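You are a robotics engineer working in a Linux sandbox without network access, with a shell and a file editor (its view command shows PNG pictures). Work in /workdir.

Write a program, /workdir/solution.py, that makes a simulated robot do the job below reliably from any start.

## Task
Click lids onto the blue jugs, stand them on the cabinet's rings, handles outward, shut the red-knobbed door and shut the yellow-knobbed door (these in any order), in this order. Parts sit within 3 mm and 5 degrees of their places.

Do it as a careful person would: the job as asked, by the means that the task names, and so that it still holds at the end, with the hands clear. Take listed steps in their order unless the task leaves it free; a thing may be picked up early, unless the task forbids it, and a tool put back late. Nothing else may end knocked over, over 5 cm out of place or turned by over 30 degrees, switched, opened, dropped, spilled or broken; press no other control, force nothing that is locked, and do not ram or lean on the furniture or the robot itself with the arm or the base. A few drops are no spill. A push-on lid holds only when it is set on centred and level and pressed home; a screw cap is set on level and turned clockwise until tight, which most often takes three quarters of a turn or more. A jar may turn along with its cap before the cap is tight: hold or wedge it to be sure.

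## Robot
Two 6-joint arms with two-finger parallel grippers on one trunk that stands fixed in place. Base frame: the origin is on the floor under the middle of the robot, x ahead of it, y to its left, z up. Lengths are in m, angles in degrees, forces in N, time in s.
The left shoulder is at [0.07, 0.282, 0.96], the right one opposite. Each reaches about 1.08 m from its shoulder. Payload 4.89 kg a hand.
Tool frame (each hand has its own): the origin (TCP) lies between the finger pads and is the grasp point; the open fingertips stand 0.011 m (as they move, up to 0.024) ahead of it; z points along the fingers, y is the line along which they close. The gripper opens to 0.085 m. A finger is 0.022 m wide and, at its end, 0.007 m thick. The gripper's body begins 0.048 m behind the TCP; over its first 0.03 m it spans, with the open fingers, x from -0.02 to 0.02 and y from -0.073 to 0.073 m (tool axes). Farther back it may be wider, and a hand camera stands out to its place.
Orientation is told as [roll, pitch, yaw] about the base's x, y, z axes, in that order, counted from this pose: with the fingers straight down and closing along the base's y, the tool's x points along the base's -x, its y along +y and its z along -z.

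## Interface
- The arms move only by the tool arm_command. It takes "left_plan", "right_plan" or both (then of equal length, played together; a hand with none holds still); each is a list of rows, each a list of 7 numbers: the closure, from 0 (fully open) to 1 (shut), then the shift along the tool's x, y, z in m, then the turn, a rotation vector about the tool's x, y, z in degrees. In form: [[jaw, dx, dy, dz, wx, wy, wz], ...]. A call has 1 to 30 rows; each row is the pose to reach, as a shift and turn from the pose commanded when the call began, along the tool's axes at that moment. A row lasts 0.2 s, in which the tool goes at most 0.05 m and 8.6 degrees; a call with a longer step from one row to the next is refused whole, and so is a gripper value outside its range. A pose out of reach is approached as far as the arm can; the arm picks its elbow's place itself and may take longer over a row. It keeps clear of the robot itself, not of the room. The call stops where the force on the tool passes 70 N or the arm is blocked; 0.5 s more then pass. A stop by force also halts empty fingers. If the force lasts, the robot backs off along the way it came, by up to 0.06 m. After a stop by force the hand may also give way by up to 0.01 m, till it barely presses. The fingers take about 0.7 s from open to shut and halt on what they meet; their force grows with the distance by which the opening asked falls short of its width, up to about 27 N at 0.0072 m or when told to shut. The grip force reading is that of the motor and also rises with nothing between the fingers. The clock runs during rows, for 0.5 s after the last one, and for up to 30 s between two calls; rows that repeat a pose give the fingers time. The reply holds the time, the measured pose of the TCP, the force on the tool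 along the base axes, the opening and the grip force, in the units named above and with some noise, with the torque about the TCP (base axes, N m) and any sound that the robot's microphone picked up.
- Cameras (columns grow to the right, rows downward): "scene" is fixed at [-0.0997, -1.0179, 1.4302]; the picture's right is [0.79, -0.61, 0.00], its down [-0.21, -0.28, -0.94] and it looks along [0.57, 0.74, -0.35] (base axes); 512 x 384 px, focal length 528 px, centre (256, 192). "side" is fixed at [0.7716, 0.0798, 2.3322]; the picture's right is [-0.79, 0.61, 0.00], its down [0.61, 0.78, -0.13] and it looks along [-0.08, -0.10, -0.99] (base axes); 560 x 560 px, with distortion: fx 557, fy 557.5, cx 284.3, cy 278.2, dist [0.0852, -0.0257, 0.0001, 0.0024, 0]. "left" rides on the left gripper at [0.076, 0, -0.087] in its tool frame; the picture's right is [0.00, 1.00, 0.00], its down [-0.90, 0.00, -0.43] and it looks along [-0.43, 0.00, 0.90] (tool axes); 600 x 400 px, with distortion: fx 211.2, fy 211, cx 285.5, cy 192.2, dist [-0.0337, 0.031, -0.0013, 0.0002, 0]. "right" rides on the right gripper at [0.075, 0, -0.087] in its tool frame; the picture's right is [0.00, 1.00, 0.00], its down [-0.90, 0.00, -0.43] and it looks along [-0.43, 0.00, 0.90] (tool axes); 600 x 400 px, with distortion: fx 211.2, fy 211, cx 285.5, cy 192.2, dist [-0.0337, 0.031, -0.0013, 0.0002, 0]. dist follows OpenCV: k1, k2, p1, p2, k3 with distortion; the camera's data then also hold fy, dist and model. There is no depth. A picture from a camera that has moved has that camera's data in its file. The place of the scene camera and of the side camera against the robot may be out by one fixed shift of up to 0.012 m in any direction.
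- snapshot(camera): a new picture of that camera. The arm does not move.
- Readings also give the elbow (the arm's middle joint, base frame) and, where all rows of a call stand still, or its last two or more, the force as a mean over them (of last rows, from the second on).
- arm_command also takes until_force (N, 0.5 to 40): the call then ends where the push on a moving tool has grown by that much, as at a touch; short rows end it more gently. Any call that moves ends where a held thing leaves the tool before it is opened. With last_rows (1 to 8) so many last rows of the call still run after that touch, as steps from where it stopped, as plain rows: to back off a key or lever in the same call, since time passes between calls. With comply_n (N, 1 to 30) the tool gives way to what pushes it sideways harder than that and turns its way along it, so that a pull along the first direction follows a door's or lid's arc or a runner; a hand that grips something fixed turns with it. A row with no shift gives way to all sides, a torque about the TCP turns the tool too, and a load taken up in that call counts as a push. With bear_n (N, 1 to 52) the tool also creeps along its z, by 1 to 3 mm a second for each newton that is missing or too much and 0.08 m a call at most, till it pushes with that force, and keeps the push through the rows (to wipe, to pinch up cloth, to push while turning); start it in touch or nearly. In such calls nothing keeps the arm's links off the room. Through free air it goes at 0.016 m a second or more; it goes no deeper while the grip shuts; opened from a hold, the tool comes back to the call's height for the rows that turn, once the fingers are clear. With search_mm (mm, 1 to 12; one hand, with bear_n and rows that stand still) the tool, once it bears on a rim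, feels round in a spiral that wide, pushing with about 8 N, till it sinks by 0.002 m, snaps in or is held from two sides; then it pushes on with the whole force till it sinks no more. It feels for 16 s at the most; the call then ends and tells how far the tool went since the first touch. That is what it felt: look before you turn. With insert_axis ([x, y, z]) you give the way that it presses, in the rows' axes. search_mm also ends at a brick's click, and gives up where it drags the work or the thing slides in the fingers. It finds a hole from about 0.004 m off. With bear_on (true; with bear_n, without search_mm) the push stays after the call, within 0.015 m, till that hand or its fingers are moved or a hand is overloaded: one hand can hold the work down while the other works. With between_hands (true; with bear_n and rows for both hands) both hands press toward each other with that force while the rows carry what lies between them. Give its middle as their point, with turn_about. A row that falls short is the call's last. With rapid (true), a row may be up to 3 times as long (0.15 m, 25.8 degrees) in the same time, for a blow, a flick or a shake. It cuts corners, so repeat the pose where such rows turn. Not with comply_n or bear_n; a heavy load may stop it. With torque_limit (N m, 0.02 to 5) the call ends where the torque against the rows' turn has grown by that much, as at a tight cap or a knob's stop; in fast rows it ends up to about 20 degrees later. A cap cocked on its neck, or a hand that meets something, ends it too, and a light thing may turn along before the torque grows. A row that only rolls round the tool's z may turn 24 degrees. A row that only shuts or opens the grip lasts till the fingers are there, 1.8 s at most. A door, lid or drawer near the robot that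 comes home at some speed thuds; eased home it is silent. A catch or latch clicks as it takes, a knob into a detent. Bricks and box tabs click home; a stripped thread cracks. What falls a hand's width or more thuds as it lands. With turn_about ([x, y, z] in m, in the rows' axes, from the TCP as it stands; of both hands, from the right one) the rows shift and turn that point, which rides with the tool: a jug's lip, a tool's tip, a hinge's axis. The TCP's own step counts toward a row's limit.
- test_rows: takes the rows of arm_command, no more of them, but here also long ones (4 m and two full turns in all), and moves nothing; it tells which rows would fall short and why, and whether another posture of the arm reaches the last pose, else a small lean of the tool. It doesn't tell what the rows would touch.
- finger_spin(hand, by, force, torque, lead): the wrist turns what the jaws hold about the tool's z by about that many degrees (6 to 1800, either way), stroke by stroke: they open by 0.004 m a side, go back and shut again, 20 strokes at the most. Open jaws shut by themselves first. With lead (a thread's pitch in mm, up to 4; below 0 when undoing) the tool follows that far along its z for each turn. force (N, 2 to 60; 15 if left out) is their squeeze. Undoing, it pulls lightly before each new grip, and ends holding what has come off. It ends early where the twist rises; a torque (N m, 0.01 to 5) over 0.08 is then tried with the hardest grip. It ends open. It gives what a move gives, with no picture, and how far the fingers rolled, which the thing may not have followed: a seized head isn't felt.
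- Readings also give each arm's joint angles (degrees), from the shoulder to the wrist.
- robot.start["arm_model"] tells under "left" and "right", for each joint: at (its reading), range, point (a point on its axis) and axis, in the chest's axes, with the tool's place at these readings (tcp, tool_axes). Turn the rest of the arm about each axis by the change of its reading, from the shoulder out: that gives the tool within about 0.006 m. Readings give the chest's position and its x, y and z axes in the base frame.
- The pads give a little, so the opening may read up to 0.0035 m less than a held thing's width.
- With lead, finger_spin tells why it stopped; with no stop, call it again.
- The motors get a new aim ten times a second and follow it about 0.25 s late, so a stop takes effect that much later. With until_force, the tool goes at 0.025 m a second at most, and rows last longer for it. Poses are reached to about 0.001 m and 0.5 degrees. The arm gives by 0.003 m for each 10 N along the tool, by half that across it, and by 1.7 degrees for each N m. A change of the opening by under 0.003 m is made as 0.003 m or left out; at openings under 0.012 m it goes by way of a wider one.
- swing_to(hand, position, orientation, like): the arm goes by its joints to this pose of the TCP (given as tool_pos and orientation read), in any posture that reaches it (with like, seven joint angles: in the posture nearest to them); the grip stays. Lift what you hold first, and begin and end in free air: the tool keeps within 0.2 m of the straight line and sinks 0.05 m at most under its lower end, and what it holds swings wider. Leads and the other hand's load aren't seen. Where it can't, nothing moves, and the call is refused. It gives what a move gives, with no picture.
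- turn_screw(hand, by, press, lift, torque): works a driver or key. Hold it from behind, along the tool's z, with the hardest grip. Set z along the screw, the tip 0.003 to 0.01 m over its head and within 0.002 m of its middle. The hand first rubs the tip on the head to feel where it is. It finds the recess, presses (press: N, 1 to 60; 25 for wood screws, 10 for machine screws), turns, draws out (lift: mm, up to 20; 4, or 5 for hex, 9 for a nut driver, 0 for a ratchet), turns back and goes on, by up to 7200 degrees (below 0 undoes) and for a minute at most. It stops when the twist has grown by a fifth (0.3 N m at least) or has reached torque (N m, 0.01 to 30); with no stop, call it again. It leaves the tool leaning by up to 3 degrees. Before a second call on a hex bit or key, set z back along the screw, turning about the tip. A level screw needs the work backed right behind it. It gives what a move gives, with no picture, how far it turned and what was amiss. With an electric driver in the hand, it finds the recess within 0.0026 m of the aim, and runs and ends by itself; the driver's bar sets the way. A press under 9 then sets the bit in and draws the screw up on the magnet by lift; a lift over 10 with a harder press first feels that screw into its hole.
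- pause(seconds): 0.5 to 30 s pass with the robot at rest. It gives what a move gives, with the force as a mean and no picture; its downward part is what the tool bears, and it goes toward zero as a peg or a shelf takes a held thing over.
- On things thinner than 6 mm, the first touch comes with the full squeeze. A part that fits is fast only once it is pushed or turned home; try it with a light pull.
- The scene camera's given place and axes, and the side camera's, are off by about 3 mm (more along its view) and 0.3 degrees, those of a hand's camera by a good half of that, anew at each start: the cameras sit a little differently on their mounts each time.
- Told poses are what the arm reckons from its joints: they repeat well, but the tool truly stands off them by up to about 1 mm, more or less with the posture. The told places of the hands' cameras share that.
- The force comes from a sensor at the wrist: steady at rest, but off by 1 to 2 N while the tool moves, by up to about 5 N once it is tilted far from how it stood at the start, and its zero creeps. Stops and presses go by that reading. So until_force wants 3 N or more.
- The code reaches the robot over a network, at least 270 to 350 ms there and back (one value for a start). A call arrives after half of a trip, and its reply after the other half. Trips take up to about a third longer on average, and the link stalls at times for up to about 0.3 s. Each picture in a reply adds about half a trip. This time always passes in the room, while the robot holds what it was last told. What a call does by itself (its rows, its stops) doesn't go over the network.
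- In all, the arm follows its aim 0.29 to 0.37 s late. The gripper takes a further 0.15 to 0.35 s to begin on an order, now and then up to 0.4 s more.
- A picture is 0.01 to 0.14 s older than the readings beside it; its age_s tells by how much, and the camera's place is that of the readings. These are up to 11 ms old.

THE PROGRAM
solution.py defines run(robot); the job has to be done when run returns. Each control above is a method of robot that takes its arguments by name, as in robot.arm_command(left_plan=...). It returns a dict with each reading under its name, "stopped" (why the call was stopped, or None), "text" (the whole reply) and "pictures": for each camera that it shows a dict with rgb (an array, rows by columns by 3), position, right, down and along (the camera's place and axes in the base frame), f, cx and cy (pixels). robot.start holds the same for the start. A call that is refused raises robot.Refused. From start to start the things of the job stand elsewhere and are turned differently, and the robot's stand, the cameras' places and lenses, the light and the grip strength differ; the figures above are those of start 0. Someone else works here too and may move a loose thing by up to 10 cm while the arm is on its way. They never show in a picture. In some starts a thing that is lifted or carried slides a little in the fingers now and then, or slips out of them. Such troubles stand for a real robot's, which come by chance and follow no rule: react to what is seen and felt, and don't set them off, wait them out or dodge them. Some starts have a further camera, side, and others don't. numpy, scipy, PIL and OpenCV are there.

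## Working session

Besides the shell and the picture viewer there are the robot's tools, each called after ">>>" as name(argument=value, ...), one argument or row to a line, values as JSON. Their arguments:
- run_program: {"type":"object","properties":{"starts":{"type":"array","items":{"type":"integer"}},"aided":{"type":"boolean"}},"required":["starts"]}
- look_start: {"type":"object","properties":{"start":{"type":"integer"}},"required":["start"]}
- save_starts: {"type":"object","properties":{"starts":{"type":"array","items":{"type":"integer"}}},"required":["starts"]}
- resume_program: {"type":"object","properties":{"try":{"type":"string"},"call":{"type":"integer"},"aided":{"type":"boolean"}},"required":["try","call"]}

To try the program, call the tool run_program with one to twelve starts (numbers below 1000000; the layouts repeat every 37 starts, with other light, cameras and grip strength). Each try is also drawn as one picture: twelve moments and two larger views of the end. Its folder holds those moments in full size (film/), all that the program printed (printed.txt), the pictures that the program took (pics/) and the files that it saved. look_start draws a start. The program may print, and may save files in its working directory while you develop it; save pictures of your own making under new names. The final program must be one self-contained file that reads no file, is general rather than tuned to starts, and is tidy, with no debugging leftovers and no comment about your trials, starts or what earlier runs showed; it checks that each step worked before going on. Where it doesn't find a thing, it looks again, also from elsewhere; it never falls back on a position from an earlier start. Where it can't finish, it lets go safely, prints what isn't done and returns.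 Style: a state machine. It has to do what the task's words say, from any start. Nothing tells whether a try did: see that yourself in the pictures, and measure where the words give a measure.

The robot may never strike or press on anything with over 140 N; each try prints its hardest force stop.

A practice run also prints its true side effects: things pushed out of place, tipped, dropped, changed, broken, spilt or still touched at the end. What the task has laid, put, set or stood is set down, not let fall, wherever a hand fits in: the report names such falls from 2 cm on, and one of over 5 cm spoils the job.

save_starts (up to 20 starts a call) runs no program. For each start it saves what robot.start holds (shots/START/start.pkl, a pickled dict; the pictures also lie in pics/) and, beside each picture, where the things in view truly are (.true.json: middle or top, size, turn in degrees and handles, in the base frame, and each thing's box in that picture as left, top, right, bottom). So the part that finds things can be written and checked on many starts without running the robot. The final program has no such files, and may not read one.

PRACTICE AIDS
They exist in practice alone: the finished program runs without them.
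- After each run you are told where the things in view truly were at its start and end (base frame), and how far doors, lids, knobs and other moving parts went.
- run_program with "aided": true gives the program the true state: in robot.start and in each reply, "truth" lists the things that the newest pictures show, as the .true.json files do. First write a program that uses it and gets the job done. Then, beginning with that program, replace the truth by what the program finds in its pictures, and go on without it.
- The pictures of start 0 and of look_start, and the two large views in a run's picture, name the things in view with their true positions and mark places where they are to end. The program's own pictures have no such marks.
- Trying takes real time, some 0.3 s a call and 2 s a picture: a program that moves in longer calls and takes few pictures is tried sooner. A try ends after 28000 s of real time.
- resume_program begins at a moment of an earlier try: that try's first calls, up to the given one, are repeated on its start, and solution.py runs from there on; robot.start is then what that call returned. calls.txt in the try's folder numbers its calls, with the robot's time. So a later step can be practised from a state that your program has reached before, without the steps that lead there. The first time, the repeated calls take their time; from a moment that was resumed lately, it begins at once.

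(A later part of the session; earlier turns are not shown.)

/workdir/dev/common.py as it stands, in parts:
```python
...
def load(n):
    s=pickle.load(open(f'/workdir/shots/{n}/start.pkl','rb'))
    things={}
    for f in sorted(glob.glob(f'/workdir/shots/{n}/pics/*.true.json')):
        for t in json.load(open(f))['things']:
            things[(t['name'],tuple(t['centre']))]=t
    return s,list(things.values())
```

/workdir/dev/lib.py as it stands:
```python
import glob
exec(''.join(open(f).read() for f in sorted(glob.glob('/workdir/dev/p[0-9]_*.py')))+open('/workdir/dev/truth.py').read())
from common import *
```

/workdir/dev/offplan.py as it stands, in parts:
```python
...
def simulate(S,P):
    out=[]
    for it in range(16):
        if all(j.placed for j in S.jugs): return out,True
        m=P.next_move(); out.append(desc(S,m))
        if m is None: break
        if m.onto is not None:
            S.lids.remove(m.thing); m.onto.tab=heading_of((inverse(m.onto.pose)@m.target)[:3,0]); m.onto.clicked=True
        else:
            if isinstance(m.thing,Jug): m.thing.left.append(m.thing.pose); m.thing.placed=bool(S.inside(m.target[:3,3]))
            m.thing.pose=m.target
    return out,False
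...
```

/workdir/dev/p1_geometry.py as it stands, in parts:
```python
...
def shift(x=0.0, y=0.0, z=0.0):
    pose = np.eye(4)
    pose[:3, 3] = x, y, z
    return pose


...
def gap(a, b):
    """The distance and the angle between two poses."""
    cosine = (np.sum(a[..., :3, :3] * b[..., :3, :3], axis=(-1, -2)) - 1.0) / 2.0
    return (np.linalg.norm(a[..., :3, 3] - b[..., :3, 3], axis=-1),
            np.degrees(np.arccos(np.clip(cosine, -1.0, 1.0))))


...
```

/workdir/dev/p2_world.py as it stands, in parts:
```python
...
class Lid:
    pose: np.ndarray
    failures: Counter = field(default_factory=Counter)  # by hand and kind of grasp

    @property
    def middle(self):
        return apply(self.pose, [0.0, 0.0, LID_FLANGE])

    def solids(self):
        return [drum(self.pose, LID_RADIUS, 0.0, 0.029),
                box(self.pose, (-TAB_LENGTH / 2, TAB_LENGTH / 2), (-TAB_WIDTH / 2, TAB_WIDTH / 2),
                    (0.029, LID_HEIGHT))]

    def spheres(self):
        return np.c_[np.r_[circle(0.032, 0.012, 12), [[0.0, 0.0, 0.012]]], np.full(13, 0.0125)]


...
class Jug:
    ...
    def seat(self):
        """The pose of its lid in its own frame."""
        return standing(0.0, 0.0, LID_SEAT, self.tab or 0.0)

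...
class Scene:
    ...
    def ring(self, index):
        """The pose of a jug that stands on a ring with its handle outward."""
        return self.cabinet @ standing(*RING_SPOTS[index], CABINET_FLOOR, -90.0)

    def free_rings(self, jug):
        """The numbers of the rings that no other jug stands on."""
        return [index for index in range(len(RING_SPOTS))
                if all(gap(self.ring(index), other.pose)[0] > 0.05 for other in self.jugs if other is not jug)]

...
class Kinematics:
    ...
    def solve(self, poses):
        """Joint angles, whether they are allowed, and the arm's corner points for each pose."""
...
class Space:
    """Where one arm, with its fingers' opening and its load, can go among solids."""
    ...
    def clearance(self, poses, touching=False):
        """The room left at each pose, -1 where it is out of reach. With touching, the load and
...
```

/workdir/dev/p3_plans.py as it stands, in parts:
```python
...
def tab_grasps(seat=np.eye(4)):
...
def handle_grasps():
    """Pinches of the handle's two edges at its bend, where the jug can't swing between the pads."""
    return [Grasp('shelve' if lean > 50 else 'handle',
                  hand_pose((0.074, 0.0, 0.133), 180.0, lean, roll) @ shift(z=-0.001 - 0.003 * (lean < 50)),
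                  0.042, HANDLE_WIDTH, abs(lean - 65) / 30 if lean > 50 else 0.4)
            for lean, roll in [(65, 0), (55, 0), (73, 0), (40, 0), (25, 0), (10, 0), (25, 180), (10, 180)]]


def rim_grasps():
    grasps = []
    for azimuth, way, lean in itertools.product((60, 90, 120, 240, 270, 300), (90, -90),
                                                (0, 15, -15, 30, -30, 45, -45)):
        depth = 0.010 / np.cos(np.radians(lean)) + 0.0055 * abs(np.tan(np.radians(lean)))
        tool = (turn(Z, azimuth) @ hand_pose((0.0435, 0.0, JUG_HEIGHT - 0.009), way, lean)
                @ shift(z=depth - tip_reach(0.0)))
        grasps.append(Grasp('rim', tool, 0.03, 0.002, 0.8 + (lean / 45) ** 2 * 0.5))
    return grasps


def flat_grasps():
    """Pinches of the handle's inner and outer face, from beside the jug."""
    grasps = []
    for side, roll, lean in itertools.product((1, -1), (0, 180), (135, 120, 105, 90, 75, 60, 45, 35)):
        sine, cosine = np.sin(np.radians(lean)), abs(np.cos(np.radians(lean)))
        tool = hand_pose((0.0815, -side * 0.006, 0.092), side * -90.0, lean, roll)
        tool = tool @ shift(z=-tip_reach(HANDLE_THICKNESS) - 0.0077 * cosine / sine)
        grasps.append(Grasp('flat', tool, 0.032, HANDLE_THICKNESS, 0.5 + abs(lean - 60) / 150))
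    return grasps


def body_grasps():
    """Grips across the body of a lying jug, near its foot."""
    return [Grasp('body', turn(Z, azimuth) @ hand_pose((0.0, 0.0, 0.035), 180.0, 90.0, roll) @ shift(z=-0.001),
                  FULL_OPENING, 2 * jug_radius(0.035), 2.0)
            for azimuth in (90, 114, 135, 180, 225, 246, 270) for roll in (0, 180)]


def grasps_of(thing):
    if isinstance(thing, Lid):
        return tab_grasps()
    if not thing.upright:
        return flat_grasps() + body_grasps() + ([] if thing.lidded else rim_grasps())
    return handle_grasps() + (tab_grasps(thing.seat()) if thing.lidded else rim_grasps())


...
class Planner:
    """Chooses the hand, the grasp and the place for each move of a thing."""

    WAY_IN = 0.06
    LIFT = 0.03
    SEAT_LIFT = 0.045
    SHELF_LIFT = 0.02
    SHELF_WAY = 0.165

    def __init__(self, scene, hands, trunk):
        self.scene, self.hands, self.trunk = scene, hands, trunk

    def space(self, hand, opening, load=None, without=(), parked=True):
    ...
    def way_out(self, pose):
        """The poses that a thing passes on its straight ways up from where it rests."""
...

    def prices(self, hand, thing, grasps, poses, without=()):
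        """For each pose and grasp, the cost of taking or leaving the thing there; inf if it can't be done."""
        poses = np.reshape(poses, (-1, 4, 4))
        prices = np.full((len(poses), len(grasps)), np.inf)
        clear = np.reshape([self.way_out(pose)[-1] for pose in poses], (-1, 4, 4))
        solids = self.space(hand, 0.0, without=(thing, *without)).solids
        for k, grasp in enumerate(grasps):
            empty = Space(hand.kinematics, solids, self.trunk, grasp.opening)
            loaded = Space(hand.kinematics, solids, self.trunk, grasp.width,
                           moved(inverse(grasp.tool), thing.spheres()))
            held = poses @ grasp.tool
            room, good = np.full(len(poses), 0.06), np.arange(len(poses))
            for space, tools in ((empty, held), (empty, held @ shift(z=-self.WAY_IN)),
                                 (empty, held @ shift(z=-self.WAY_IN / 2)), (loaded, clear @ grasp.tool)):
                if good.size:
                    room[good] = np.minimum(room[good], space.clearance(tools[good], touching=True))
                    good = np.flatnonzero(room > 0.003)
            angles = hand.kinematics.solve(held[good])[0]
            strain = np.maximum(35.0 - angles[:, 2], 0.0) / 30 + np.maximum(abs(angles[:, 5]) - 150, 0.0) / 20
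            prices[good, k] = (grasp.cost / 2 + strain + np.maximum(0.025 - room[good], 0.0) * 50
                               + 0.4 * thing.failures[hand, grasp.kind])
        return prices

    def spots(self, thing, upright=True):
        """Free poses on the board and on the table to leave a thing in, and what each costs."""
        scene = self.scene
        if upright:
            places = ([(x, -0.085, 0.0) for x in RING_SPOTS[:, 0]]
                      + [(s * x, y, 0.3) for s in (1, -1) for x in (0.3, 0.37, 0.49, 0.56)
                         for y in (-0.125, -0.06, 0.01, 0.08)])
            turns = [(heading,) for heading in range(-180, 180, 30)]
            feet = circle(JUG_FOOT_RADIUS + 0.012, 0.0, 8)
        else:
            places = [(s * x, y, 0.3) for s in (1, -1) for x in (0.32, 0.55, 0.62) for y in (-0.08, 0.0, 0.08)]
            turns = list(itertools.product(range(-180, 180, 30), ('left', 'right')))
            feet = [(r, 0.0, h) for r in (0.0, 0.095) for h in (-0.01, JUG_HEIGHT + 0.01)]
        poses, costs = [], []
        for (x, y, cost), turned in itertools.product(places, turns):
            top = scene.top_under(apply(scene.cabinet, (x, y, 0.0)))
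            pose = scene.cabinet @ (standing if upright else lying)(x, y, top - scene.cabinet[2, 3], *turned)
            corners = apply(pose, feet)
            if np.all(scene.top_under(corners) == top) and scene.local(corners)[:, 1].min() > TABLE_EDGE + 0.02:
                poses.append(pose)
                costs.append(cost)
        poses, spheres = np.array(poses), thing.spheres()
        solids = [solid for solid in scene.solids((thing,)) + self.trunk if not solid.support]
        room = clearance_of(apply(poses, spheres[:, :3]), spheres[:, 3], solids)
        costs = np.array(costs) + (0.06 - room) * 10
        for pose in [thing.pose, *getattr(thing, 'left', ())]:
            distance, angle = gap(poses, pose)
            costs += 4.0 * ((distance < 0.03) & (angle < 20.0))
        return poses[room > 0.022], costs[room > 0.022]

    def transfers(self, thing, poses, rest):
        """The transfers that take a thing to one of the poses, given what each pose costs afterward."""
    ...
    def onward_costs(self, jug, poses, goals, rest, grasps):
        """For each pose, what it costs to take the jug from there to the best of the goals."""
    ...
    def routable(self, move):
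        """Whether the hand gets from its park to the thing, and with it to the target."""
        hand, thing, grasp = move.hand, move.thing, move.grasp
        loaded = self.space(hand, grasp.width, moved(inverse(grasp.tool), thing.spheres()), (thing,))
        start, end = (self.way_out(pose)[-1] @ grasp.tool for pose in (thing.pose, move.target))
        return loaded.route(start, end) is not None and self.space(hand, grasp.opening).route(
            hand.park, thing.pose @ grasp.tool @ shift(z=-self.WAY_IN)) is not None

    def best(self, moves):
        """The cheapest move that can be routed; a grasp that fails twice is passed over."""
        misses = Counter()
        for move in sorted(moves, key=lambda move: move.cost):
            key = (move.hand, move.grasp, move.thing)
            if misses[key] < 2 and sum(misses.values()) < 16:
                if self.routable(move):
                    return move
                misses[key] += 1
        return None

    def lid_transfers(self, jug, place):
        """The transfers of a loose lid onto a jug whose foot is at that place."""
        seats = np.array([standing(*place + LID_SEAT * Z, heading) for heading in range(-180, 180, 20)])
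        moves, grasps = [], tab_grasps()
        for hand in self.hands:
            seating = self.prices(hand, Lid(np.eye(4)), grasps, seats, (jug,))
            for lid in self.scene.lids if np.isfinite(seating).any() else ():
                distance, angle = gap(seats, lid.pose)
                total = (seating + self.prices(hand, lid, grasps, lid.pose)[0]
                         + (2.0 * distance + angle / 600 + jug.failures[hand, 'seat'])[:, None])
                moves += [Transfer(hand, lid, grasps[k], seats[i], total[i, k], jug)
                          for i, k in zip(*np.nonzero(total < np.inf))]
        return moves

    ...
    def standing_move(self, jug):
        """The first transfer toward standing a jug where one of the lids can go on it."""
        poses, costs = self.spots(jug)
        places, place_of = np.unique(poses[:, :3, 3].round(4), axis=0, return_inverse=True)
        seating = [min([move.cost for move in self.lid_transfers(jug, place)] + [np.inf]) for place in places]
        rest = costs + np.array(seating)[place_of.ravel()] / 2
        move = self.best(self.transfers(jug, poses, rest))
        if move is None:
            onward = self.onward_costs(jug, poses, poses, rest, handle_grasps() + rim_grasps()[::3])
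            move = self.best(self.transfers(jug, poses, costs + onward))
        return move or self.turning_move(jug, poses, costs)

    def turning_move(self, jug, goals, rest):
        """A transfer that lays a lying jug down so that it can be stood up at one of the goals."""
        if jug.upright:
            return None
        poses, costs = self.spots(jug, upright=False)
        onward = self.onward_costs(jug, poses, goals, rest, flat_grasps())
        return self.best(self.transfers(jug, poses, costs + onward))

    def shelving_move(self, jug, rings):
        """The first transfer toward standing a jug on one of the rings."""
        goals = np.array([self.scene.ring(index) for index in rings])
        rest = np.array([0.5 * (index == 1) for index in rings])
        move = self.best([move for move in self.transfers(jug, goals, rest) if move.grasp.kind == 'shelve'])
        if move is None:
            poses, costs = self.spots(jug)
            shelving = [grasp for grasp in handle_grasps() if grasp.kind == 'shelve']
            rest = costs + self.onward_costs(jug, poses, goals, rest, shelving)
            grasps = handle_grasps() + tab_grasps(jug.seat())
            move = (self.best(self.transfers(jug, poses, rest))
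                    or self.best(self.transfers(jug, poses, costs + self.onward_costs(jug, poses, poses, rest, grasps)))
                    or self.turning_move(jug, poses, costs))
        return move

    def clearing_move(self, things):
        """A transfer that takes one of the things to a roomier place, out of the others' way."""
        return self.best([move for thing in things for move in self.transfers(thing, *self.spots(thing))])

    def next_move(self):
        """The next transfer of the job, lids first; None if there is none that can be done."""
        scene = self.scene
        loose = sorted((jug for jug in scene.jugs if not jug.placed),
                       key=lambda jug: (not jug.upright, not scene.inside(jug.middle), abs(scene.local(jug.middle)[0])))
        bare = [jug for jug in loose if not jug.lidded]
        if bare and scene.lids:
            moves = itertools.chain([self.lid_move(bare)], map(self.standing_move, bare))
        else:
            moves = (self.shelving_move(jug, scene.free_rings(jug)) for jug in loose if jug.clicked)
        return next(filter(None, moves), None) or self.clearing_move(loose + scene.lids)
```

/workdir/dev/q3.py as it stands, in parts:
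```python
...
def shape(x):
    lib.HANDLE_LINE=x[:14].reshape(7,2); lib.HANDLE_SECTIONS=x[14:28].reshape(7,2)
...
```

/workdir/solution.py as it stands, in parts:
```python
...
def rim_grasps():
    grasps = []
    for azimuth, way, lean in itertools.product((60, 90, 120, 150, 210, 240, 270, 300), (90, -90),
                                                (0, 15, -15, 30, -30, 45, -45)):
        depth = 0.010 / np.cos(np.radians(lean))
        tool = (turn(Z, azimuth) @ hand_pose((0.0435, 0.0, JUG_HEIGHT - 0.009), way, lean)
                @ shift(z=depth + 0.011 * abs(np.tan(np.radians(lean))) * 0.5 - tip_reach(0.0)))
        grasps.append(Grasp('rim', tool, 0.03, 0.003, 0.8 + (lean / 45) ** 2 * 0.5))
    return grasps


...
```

```bash
cd /workdir/runs; grep -h -A1 "err \[" 00[56]_start*/log.txt | grep err | head -40; cat 006_start1/log.txt | sed -n 1,32p; tail -22 006_start1/log.txt
```

```text
    err [0 0 0] touch False 0.0006 [-0.2 -0.3  4.9] 
    err [0.    0.003 0.   ] touch True 0.0183 [0.4 0.5 0.6] 
    err [0.     0.0015 0.    ] touch True 0.0008 [-0.6 -0.2  1.5] [0.08, 0.05, 0.01] 
    err [ 0.    -0.002  0.   ] touch True 0.0233 [ 0.4 -0.4 -0.2] [0.0, -0.05, 0.0] 
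    err [0 0 0] touch True 0.0062 [0.6 0.2 0.9] [-0.01, -0.03, -0.01] 
    err [0.002 0.    0.   ] touch True 0.0185 [-0.3  0.4  0.4] [-0.06, -0.08, -0.01] 
    err [0 0 0] touch False 0.0006 [-1.  -1.   3.6] [-0.04, -0.15, 0.01] 
    err [0.     0.0015 0.    ] touch True 0.0184 [-0.4  0.   2.4] [-0.06, 0.17, 0.02] 
    err [0 0 0] touch True 0.0007 [-0.1  0.4  0.9] [-0.11, 0.09, 0.02] 
    err [ 0.    -0.002  0.   ] touch True 0.019 [ 0.2 -0.6  1.1] [-0.05, 0.31, 0.09] 
    err [0 0 0] touch True 0.0008 [ 0.2 -0.3  0.3] [-0.12, 0.3, 0.08] 
    err [0.002 0.    0.   ] touch True 0.0008 [-0.1 -0.3  0.6] [-0.01, 0.02, -0.01] 
    err [0.     0.0015 0.    ] touch True 0.0181 [ 0.1 -0.1  0.8] [0.08, -0.04, -0.01] 
    err [0 0 0] touch True 0.0006 [-0.8 -0.4  0.4] [-0.01, -0.04, -0.01] 
    err [ 0.    -0.002  0.   ] touch True 0.0188 [-0.1 -0.3  0.7] [-0.06, 0.03, -0.01] 
    err [0 0 0] touch True 0.0008 [ 0.  -0.2  1.3] [-0.07, 0.04, 0.0] 
    err [0.     0.0015 0.    ] touch True 0.0009 [-0.3  0.   1.3] [-0.11, -0.01, -0.03] 
    err [ 0.    -0.002  0.   ] touch True 0.0187 [0.6 0.2 0.1] [-0.07, 0.02, 0.02] 
    err [0 0 0] touch True 0.0006 [-0.7  0.5  0.5] [-0.04, -0.09, 0.01] 
    err [0.002 0.    0.   ] touch True 0.0217 [-0.6  0.   0.3] [-0.08, -0.05, 0.0] 
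    err [0 0 0] touch True 0.0037 [-0.3 -0.2  1.8] [-0.12, -0.09, -0.02] 
LID r tab/15>15(-0.34,0.13,65)c1.0
    top t=14 off [0. 0. 0.]  dyaw 0 tilt 0 w 0.0404 F [-0.7 -1.   0.2]
    pre t=17 off [0. 0. 0.]  dyaw 0 tilt 0 w 0.0404 F [-0.1 -0.8  0.7]
    closed t=24 off [0. 0. 0.]  dyaw 0 tilt 0 w 0.012 F [-0.4 -1.3  0.4]
    lifted t=26 off [0. 0. 0.]  dyaw 0 tilt 0 w 0.012 F [ 0.4 -1.5 -1. ]
    no side view
    jugunder t=39 off [0. 0. 0.] [-1. -0. -0.] dyaw 0 tilt 0 w 0.012 F [-0.1 -1.9 -0.3]
    lidover t=39 off [-0. -0.  0.]  dyaw -0 tilt 0 w 0.012 F [-0.1 -1.9 -0.3]
    err [0.     0.0015 0.    ] touch True 0.0008 [-0.6 -0.2  1.5] [0.08, 0.05, 0.01] 
      press 0.0006 [-1.3 -0.7  6.3] 
      press 0.0005 [-1.4 -1.3 11. ] 
      press 0.0004 [-1.7 -1.5 15.7] 
      press 0.0002 [-2.5 -2.3 18.9] 
      press -0.0007 [-2.9 -3.3 23.1] heard: snap
    seated t=56 off [-0. -1. -0.]  dyaw -0 tilt 1 w 0.012 F [ 0.3 -1.3 -1.3]
    lidded t=60 off [-2.  0.  0.] [-3. -0. -0.] dyaw 1 tilt 0 w 0.04 F [ 0.3 -0.2 -0.4]
LID r tab/0>0(-0.40,-0.02,105)c0.9
    top t=69 off [0. 0. 0.]  dyaw 0 tilt 0 w 0.04 F [-0.9  0.5  0.4]
    pre t=70 off [0. 0. 0.]  dyaw 0 tilt 0 w 0.04 F [0.5 0.2 0. ]
    closed t=78 off [-1.  1.  0.]  dyaw 0 tilt 0 w 0.012 F [0.2 0.4 1.6]
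    lifted t=82 off [-1.  1. -0.]  dyaw 0 tilt 0 w 0.012 F [-0.3  0.1 -0.4]
    jugside t=93 off [ 0. -0.  0.] [ 0. -0. -0.] dyaw 0 tilt 0 w 0.012 F [-0.5  0.2 -0.7]
    jugunder t=96 off [ 0. -0.  0.] [ 0. -0. -0.] dyaw 0 tilt 0 w 0.012 F [-0.1 -0.1 -0.6]
    lidover t=96 off [-1. -0. -6.]  dyaw 0 tilt 0 w 0.012 F [-0.1 -0.1 -0.6]
    err [ 0.    -0.002  0.   ] touch True 0.0233 [ 0.4 -0.4 -0.2] [0.0, -0.05, 0.0] 
    again t=102 off [ 0. -0.  0.] [ 0. -0. -0.] dyaw 0 tilt 0 w 0.012 F [-0.2  0.2 -0.6]
    err [0 0 0] touch True 0.0062 [0.6 0.2 0.9] [-0.01, -0.03, -0.01] 
      press 0.0059 [ 0.6 -0.3  4.5] 
      press 0.0058 [-0.4 -1.7 11.2] 
      press 0.006 [-0.2 -1.2 16.2] 
      press 0.0047 [-0.6 -1.8 19.2] heard: snap
    seated t=120 off [-0.  1. -6.]  dyaw -0 tilt 0 w 0.012 F [ 1.3  1.1 23.5]
    inside t=541 off [-2. -1. -1.] [-1. -1. -0.] dyaw -0 tilt 1 w 0.0208 F [-1.7  1.2 -2.3]
    down True 0.0003
    down t=546 off [-0. -0.  1.] [-1. -0.  0.] dyaw -0 tilt 0 w 0.0208 F [-1.5  1.6 -1.2]
    left t=550 off [-1.  0.  1.] [-1.  0.  1.] dyaw 0 tilt 0 w 0.042 F [-1.3  1.  -1.2]
DOOR red right 45 0 0.01569998450577259 0.018084833
    arc None [-0.3  0.6 -0.8] 
    push False [-0.0414 -0.0538  0.2543] [-2.   0.1 -0.3]  [12.1]
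    push False [-0.0372 -0.0406  0.2546] [-1.7  0.  -0.7] heard: click [0.0]
    push False [-0.0342 -0.0272  0.2537] [-1.4 -0.4  0. ]  [0.0]
    push False [-0.0337 -0.0251  0.2539] [-1.   0.1 -0.4]  [0.0]
    push False [-0.0336 -0.0231  0.2539] [-1.4 -0.4 -0.4]  [0.0]
    push False [-0.0344 -0.0217  0.2543] [-2.1 -0.5  0.3]  [-0.0]
    push False [-0.0344 -0.0216  0.2544] [-6.7 -4.2  0.8]  [-0.0]
DOOR yellow right 45 0 0.015699977055191994 0.017619316
    arc None [-0.8  0.1 -0.6] 
    push False [ 0.04   -0.0533  0.2546] [-1.1  0.3 -0.6]  [11.9]
    push False [ 0.0361 -0.0409  0.2542] [-0.5  0.2 -0.5] heard: click [0.0]
    push False [ 0.0327 -0.0274  0.2546] [-1.   0.  -0.7]  [0.0]
    push False [ 0.0329 -0.0252  0.2546] [-1.   0.2 -0.3]  [0.0]
    push False [ 0.033  -0.0231  0.2547] [-1.2  0.6 -0.5]  [0.0]
    push False [ 0.0337 -0.0217  0.2545] [-2.9 -1.5  0. ]  [-0.0]
    push False [ 0.0337 -0.0216  0.2546] [-5.7 -5.4  0.3]  [-0.0]
```

```bash
cd /workdir/dev; python3 - <<'E'
import re
s=open('p3_plans.py').read()
a=s.index('    def prices('); b=s.index('    def spots(')
s=s[:a]+'''    def prices(self, hand, thing, grasps, poses, without=()):
        """For each pose and grasp, the cost of taking or leaving the thing there; inf if it can't be done."""
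        poses = np.reshape(poses, (-1, 4, 4))
        clear = np.reshape([self.way_out(pose)[-1] for pose in poses], (-1, 4, 4))
        tools = np.reshape([grasp.tool for grasp in grasps], (-1, 4, 4))
        held = poses[:, None] @ tools
        room = np.full(held.shape[:2], 0.06)
        for opening in {grasp.opening for grasp in grasps}:
            space = self.space(hand, opening, without=(thing, *without))
            for passed in (held, clear[:, None] @ tools, held @ shift(z=-self.WAY_IN),
                           held @ shift(z=-self.WAY_IN / 2)):
                left = (room > self.LEAST_ROOM) & [grasp.opening == opening for grasp in grasps]
                room[left] = np.minimum(room[left], space.clearance(passed[left], touching=True))
        angles = hand.kinematics.solve(held.reshape(-1, 4, 4))[0].reshape(*room.shape, 6)
        strain = np.maximum(35.0 - angles[..., 2], 0.0) / 30 + np.maximum(abs(angles[..., 5]) - 150, 0.0) / 20
        own = [grasp.cost / 2 + 0.4 * thing.failures[hand, grasp.kind] for grasp in grasps]
        return np.where(room > self.LEAST_ROOM, own + strain + np.maximum(0.025 - room, 0.0) * 50, np.inf)

'''+s[b:]
s=s.replace("    WAY_IN = 0.06\n","    LEAST_ROOM = 0.003\n    WAY_IN = 0.06\n")
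s=s.replace('''        for pose in [thing.pose, *getattr(thing, 'left', ())]:
            distance, angle = gap(poses, pose)
            costs += 4.0 * ((distance < 0.03) & (angle < 20.0))
        return poses[room > 0.022], costs[room > 0.022]''','''        good = room > Space.MARGIN
        for pose in [thing.pose, *thing.left]:
            distance, angle = gap(poses, pose)
            good &= (distance > 0.03) | (angle > 20.0)
        return poses[good], costs[good]''')
a=s.index('    def best('); b=s.index('    def lid_transfers(')
s=s[:a]+'''    def best(self, moves, sequel=None):
        """The cheapest move that can be routed and, with a sequel, after which that finds a next move."""
        misses = Counter()
        for move in sorted(moves, key=lambda move: move.cost):
            grasp, target = (move.hand, move.thing, move.grasp), move.target.tobytes()
            if misses[grasp] >= 2 or misses[target] or sum(misses.values()) >= 20:
                continue
            if not self.routable(move):
                misses[grasp] += 1
                continue
            before, move.thing.pose = move.thing.pose, move.target
            leads_on = sequel is None or sequel() is not None
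            move.thing.pose = before
            if leads_on:
                return move
            misses[target] += 2
        return None

'''+s[b:]
s=s.replace('''        move = self.best(self.transfers(jug, poses, rest))
        if move is None:
            onward = self.onward_costs(jug, poses, poses, rest, handle_grasps() + rim_grasps()[::3])''','''        move = self.best(self.transfers(jug, poses, rest),
                         lambda: self.best(self.lid_transfers(jug, jug.pose[:3, 3])))
        if move is None:
            onward = self.onward_costs(jug, poses, poses, rest, handle_grasps() + rim_grasps()[::5])''')
a=s.index('    def shelving_move('); b=s.index('    def clearing_move(')
s=s[:a]+'''    def shelving_move(self, jug):
        """The first transfer toward standing a jug on one of the free rings."""
        rings = self.scene.free_rings(jug)
        goals = np.reshape([self.scene.ring(index) for index in rings], (-1, 4, 4))
        goal_costs = np.array([0.5 * (index == 1) for index in rings])

        def direct():
            return self.best([move for move in self.transfers(jug, goals, goal_costs) if move.grasp.kind == 'shelve'])

        move = direct()
        if move is None:
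            poses, costs = self.spots(jug)
            shelving = [grasp for grasp in handle_grasps() if grasp.kind == 'shelve']
            rest = costs + self.onward_costs(jug, poses, goals, goal_costs, shelving)
            move = self.best(self.transfers(jug, poses, rest), direct)
        if move is None:
            onward = self.onward_costs(jug, poses, poses, rest, handle_grasps() + tab_grasps(jug.seat()))
            move = self.best(self.transfers(jug, poses, costs + onward)) or self.turning_move(jug, poses, costs)
        return move

'''+s[b:]
s=s.replace("self.shelving_move(jug, scene.free_rings(jug))","self.shelving_move(jug)")
s=s.replace("(60, 90, 120, 240, 270, 300), (90, -90)","(60, 90, 120, 150, 210, 240, 270, 300), (90, -90)")
s=s.replace("0.8 + (lean / 45) ** 2 * 0.5))","0.8 + (lean / 45) ** 2 / 2 + 0.4 * (120 < azimuth < 240)))")
s=s.replace('''    if not thing.upright:
        return flat_grasps() + body_grasps() + ([] if thing.lidded else rim_grasps())
    return handle_grasps() + (tab_grasps(thing.seat()) if thing.lidded else rim_grasps())''','''    grasps = flat_grasps() + (handle_grasps() if thing.upright else body_grasps())
    if not thing.lidded:
        return grasps + rim_grasps()
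    return grasps + (tab_grasps(thing.seat()) if thing.upright else [])''')
s=s.replace("0.5 + abs(lean - 60) / 150","0.9 + abs(lean - 60) / 150")
open('p3_plans.py','w').write(s)
s=open('p2_world.py').read()
s=s.replace("""  # by hand and kind of grasp
""","""  # by hand and kind of grasp
    left: list = field(default_factory=list)  # the poses that it was taken from
""").replace("""    failures: Counter = field(default_factory=Counter)
    left: list = field(default_factory=list)  # the poses that it was taken from
""","""    failures: Counter = field(default_factory=Counter)
    left: list = field(default_factory=list)
""")
open('p2_world.py','w').write(s)
s=open('offplan.py').read()
s=s.replace("            if isinstance(m.thing,Jug): m.thing.left.append(m.thing.pose); m.thing.placed","            m.thing.left.append(m.thing.pose)\n            if isinstance(m.thing,Jug): m.thing.placed")
open('offplan.py','w').write(s)
E
export OMP_NUM_THREADS=1; (python3 offplan.py 3 17 0 16 > o1.txt 2>&1 &) ; python3 offplan.py 32 13 35 > o2.txt 2>&1; sleep 20; cat o1.txt o2.txt
```

```text
3 OK 10 16s r-LID0 l-LID15 r-flat35>35(-0.00,-0.09) r-LID0 l-tab0>0(-0.00,-0.09) r-RING65 l-shelve65>65(-0.11,-0.09) r-RING65 l-tab15>15(-0.11,-0.09) r-RING65
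17 OK 11 44s r-LID15 r-LID0 l-tab0>0(-0.49,0.08) l-handle25>25(-0.37,-0.06) l-LID0 r-tab0>0(-0.11,-0.09) r-RING65 r-tab15>15(0.11,-0.08) r-RING65 l-tab0>0(-0.49,0.08) r-RING65
0 OK 9 97s r-LID0 l-LID15 r-flat30>105(0.37,-0.13) r-LID0 l-handle40>40(-0.11,-0.09) r-RING65 r-RING55 r-tab0>0(0.11,-0.09) l-RING65
32 OK 9 37s r-LID0 l-rim86>0(-0.37,-0.06) l-LID0 l-rim67>15(0.11,-0.08) r-LID0 r-tab0>0(-0.00,-0.08) l-RING65 l-RING65 r-RING65
13 OK 10 108s r-LID15 r-LID28 l-flat30>105(-0.49,-0.12) r-LID0 l-handle25>25(-0.11,-0.08) r-RING65 r-tab28>28(0.11,-0.08) r-RING65 l-tab0>0(-0.37,0.01) r-RING55
35 OK 10 21s r-LID0 r-LID15 l-handle10>10(-0.49,-0.12) l-LID0 r-tab15>15(0.37,-0.12) r-RING65 l-tab0>0(-0.30,0.08) r-RING65 l-tab0>0(0.00,-0.09) r-RING65
```

```bash
cd /workdir/dev; export OMP_NUM_THREADS=1; (python3 offplan.py $(seq 1 2 36) > o1.txt 2>&1 &) ; (python3 offplan.py $(seq 2 2 36) > o2.txt 2>&1 &); sed -n 1,40p /workdir/runs/006_start13/log.txt | cut -c1-150; python3 -c "
import pickle
s=pickle.load(open('/workdir/shots/0/start.pkl','rb')); print(s.keys()); print({k:(v if k!='rgb' else v.shape) for k,v in s['pictures']['left'].items()})"
```

```text
LID r tab/15>15(-0.36,0.06,65)c1.0
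    top t=14 off [0. 0. 0.]  dyaw 0 tilt 0 w 0.0403 F [-0.4  0.2  0.8]
    pre t=17 off [0. 0. 0.]  dyaw 0 tilt 0 w 0.0403 F [1.2 0.6 1. ]
    closed t=24 off [0. 0. 0.]  dyaw 0 tilt 0 w 0.0118 F [1.6 0.4 0.9]
    lifted t=27 off [-1.  0.  0.]  dyaw 0 tilt 0 w 0.0118 F [ 1.2  0.1 -0.1]
    no side view
    jugunder t=40 off [0. 0. 0.] [ 0.  1. -0.] dyaw 0 tilt 0 w 0.0118 F [1.1 0.6 0.1]
    lidover t=40 off [-1.  0.  0.]  dyaw -0 tilt 0 w 0.0118 F [1.1 0.6 0.1]
    err [0.     0.0015 0.    ] touch True 0.0184 [-0.4  0.   2.4] [-0.06, 0.17, 0.02] 
    again t=48 off [0. 0. 0.] [ 0.  1. -0.] dyaw 0 tilt 0 w 0.0118 F [ 0.7  1.1 -0.7]
    err [0 0 0] touch True 0.0007 [-0.1  0.4  0.9] [-0.11, 0.09, 0.02] 
      press 0.0006 [-0.6  0.1  5.1] 
      press 0.0005 [-0.5 -0.6  9.5] 
      press 0.0003 [-0.8 -0.8 14.3] 
      press -0.0007 [-1.1 -1.5 18. ] heard: snap
    seated t=64 off [-1.  0. -0.]  dyaw 0 tilt 0 w 0.0118 F [ 1.   0.8 -0.3]
    lidded t=68 off [-1.  1.  0.] [-1.  1. -0.] dyaw 0 tilt 0 w 0.04 F [1.  0.9 0.3]
LID r tab/28>28(0.38,-0.03,65)c1.8
    top t=78 off [0. 0. 0.]  dyaw 0 tilt 0 w 0.0396 F [0.4 0.2 0.5]
    pre t=82 off [0. 0. 0.]  dyaw 0 tilt 0 w 0.0396 F [1.6 1.  0.5]
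    closed t=90 off [1. 0. 0.]  dyaw 0 tilt 0 w 0.0118 F [1.  0.  0.9]
    lifted t=92 off [ 1. -0. -0.]  dyaw 0 tilt 0 w 0.0118 F [ 1.7  1.1 -0.4]
    no side view
    jugunder t=104 off [0. 0. 0.] [ 0.  1. -0.] dyaw 0 tilt 0 w 0.0118 F [ 2.4  0.9 -0.1]
    lidover t=104 off [ 0. -0.  0.]  dyaw 0 tilt 0 w 0.0118 F [ 2.4  0.9 -0.1]
    err [ 0.    -0.002  0.   ] touch True 0.019 [ 0.2 -0.6  1.1] [-0.05, 0.31, 0.09] 
    again t=114 off [0. 0. 0.] [ 0.  1. -0.] dyaw 0 tilt 0 w 0.0118 F [ 1.7  0.5 -0.5]
    err [0 0 0] touch True 0.0008 [ 0.2 -0.3  0.3] [-0.12, 0.3, 0.08] 
      press 0.0006 [ 0.  -0.2  4.1] 
      press 0.0005 [-0.3 -0.2  8.3] 
      press 0.0004 [-0.2 -0.5 12.6] 
      press -0.0001 [-0.9 -0.5 16.2] 
      press -0.0008 [-2.1 -0.2 20.1] heard: snap
    seated t=131 off [1. 0. 0.]  dyaw 0 tilt 0 w 0.0118 F [ 1.3  1.  -0.3]
    lidded t=136 off [0. 0. 0.] [ 1.  1. -0.] dyaw -1 tilt 0 w 0.0396 F [ 2.   1.3 -0.3]
STAND r flat/24>90(-0.56,-0.12,-120)c2.3
    top t=154 off [0. 0. 1.] [-0. -0.  1.] dyaw 2 tilt 86 w 0.0314 F [ 0.8 -0.2  0. ]
    pre t=158 off [0. 0. 1.] [-0. -0.  1.] dyaw 2 tilt 86 w 0.0314 F [ 0.8 -0.1  0.5]
    touched on the way in [1.5 0.9 1.3] (np.float64(0.006408571635257264), np.float64(0.34935231639344555))
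    closed t=166 off [0. 1. 1.] [ 1. -0.  1.] dyaw 2 tilt 86 w 0.0089 F [1.2 0.3 0.3]
dict_keys(['stopped', 'text', 'time', 'left_tool_pos', 'left_orientation', 'left_ft_force', 'left_ft_torque', 'left_gripper_width', 'left_grip_force', 'left_joint angles', 'left_elbow', 'right_tool_pos', 'right_orientation', 'right_ft_force', 'right_ft_torque', 'right_gripper_width', 'right_grip_force', 'right_joint angles', 'right_elbow', 'chest position', 'chest axes', 'pictures', 'arm_model'])
{'position': array([0.4671, 0.322 , 1.2295]), 'right': array([-1.1e-03,  1.0e+00, -8.0e-04]), 'down': array([0.9023, 0.0012, 0.4311]), 'along': array([ 4.311e-01, -2.000e-04, -9.023e-01]), 'f': 211.2, 'cx': 285.5, 'cy': 192.2, 'fy': 211.0, 'dist': array([-0.0337,  0.031 , -0.0013,  0.0002,  0.    ]), 'model': 'radial', 'age_s': 0.042, 'rgb': (400, 600, 3)}
```

```bash
cd /workdir/dev; ls /workdir/runs/006_start13/pics | head -12; du -sh /workdir/runs; df -h /workdir | tail -1; head -5 /workdir/runs/006_start13/calls.txt; cat view.py; cat o1.txt o2.txt | cut -c1-220
```

```text
000_left.json
000_left.png
000_right.json
000_right.png
000_scene.json
000_scene.png
000_side.json
000_side.png
006_right.json
006_right.png
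008_right.json
008_right.png
588M	/workdir/runs
/dev/vda        252G  2.2G   80G   3% /
1 5.4 s arm_command
2 9.6 s arm_command
3 14.2 s arm_command
4 14.6 s snapshot
5 16.6 s arm_command
import pickle,sys,cv2,numpy as np
def bright(im): return (np.clip((im/255.)**0.7*1.25,0,1)*255).astype(np.uint8)
def montage(ims,cols,name='t.png',sc=1):
    ims=[cv2.resize(i,None,fx=sc,fy=sc,interpolation=cv2.INTER_CUBIC if sc>1 else cv2.INTER_AREA) for i in ims]
    H=max(i.shape[0] for i in ims);W=max(i.shape[1] for i in ims); rows=-(-len(ims)//cols)
    M=np.zeros((H*rows,W*cols,3),np.uint8)
    for k,i in enumerate(ims): M[k//cols*H:k//cols*H+i.shape[0],k%cols*W:k%cols*W+i.shape[1]]=i
    cv2.imwrite('/workdir/dev/'+name,M[...,::-1])
1 OK 10 34s r-LID0 r-LID15 r-rim30>30(0.00,-0.09) r-LID0 l-tab0>0(0.00,-0.09) r-RING65 l-tab0>0(-0.11,-0.09) r-RING65 l-tab0>0(-0.11,-0.09) r-RING65
3 OK 10 17s r-LID0 l-LID15 r-flat35>35(-0.00,-0.09) r-LID0 l-tab0>0(-0.00,-0.09) r-RING65 l-shelve65>65(-0.11,-0.09) r-RING65 l-tab15>15(-0.11,-0.09) r-RING65
5 OK 10 21s r-LID0 r-LID0 l-handle10>10(-0.49,-0.12) r-LID15 r-tab0>0(-0.11,-0.08) r-RING65 r-tab0>0(0.11,-0.08) r-RING65 l-tab0>0(-0.11,-0.08) r-RING65
7 OK 9 49s r-LID0 r-LID0 r-LID15 r-tab0>0(0.00,-0.08) r-RING65 l-tab0>0(-0.11,-0.08) r-RING65 l-tab0>0(-0.37,0.08) r-RING55
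tab0>0(-0.11,-0.09) r-RING65 r-shelve65>65(0.11,-0.08) l-RING65
2 OK 7 48s r-LID15 r-LID0 r-LID15 l-handle10>10(-0.11,-0.09) r-RING65 l-RING55 r-RING55
4 OK 9 25s r-LID15 r-LID15 r-LID0 r-tab15>15(0.00,-0.08) r-RING65 r-tab15>15(0.11,-0.08) r-RING65 l-shelve65>65(-0.37,-0.06) r-RING65
6 OK 9 27s r-LID0 r-LID0 r-handle10>10(0.37,-0.06) r-LID0 l-tab0>0(-0.11,-0.08) r-RING65 r-RING65 l-tab0>0(-0.30,0.08) r-RING65
8 OK 9 19s r-LID0 r-LID15 r-shelve65>65(0.37,-0.06) r-LID28 l-tab0>0(-0.00,-0.09) r-RING65 l-tab0>0(-0.37,-0.06) r-RING65 r-RING65
```

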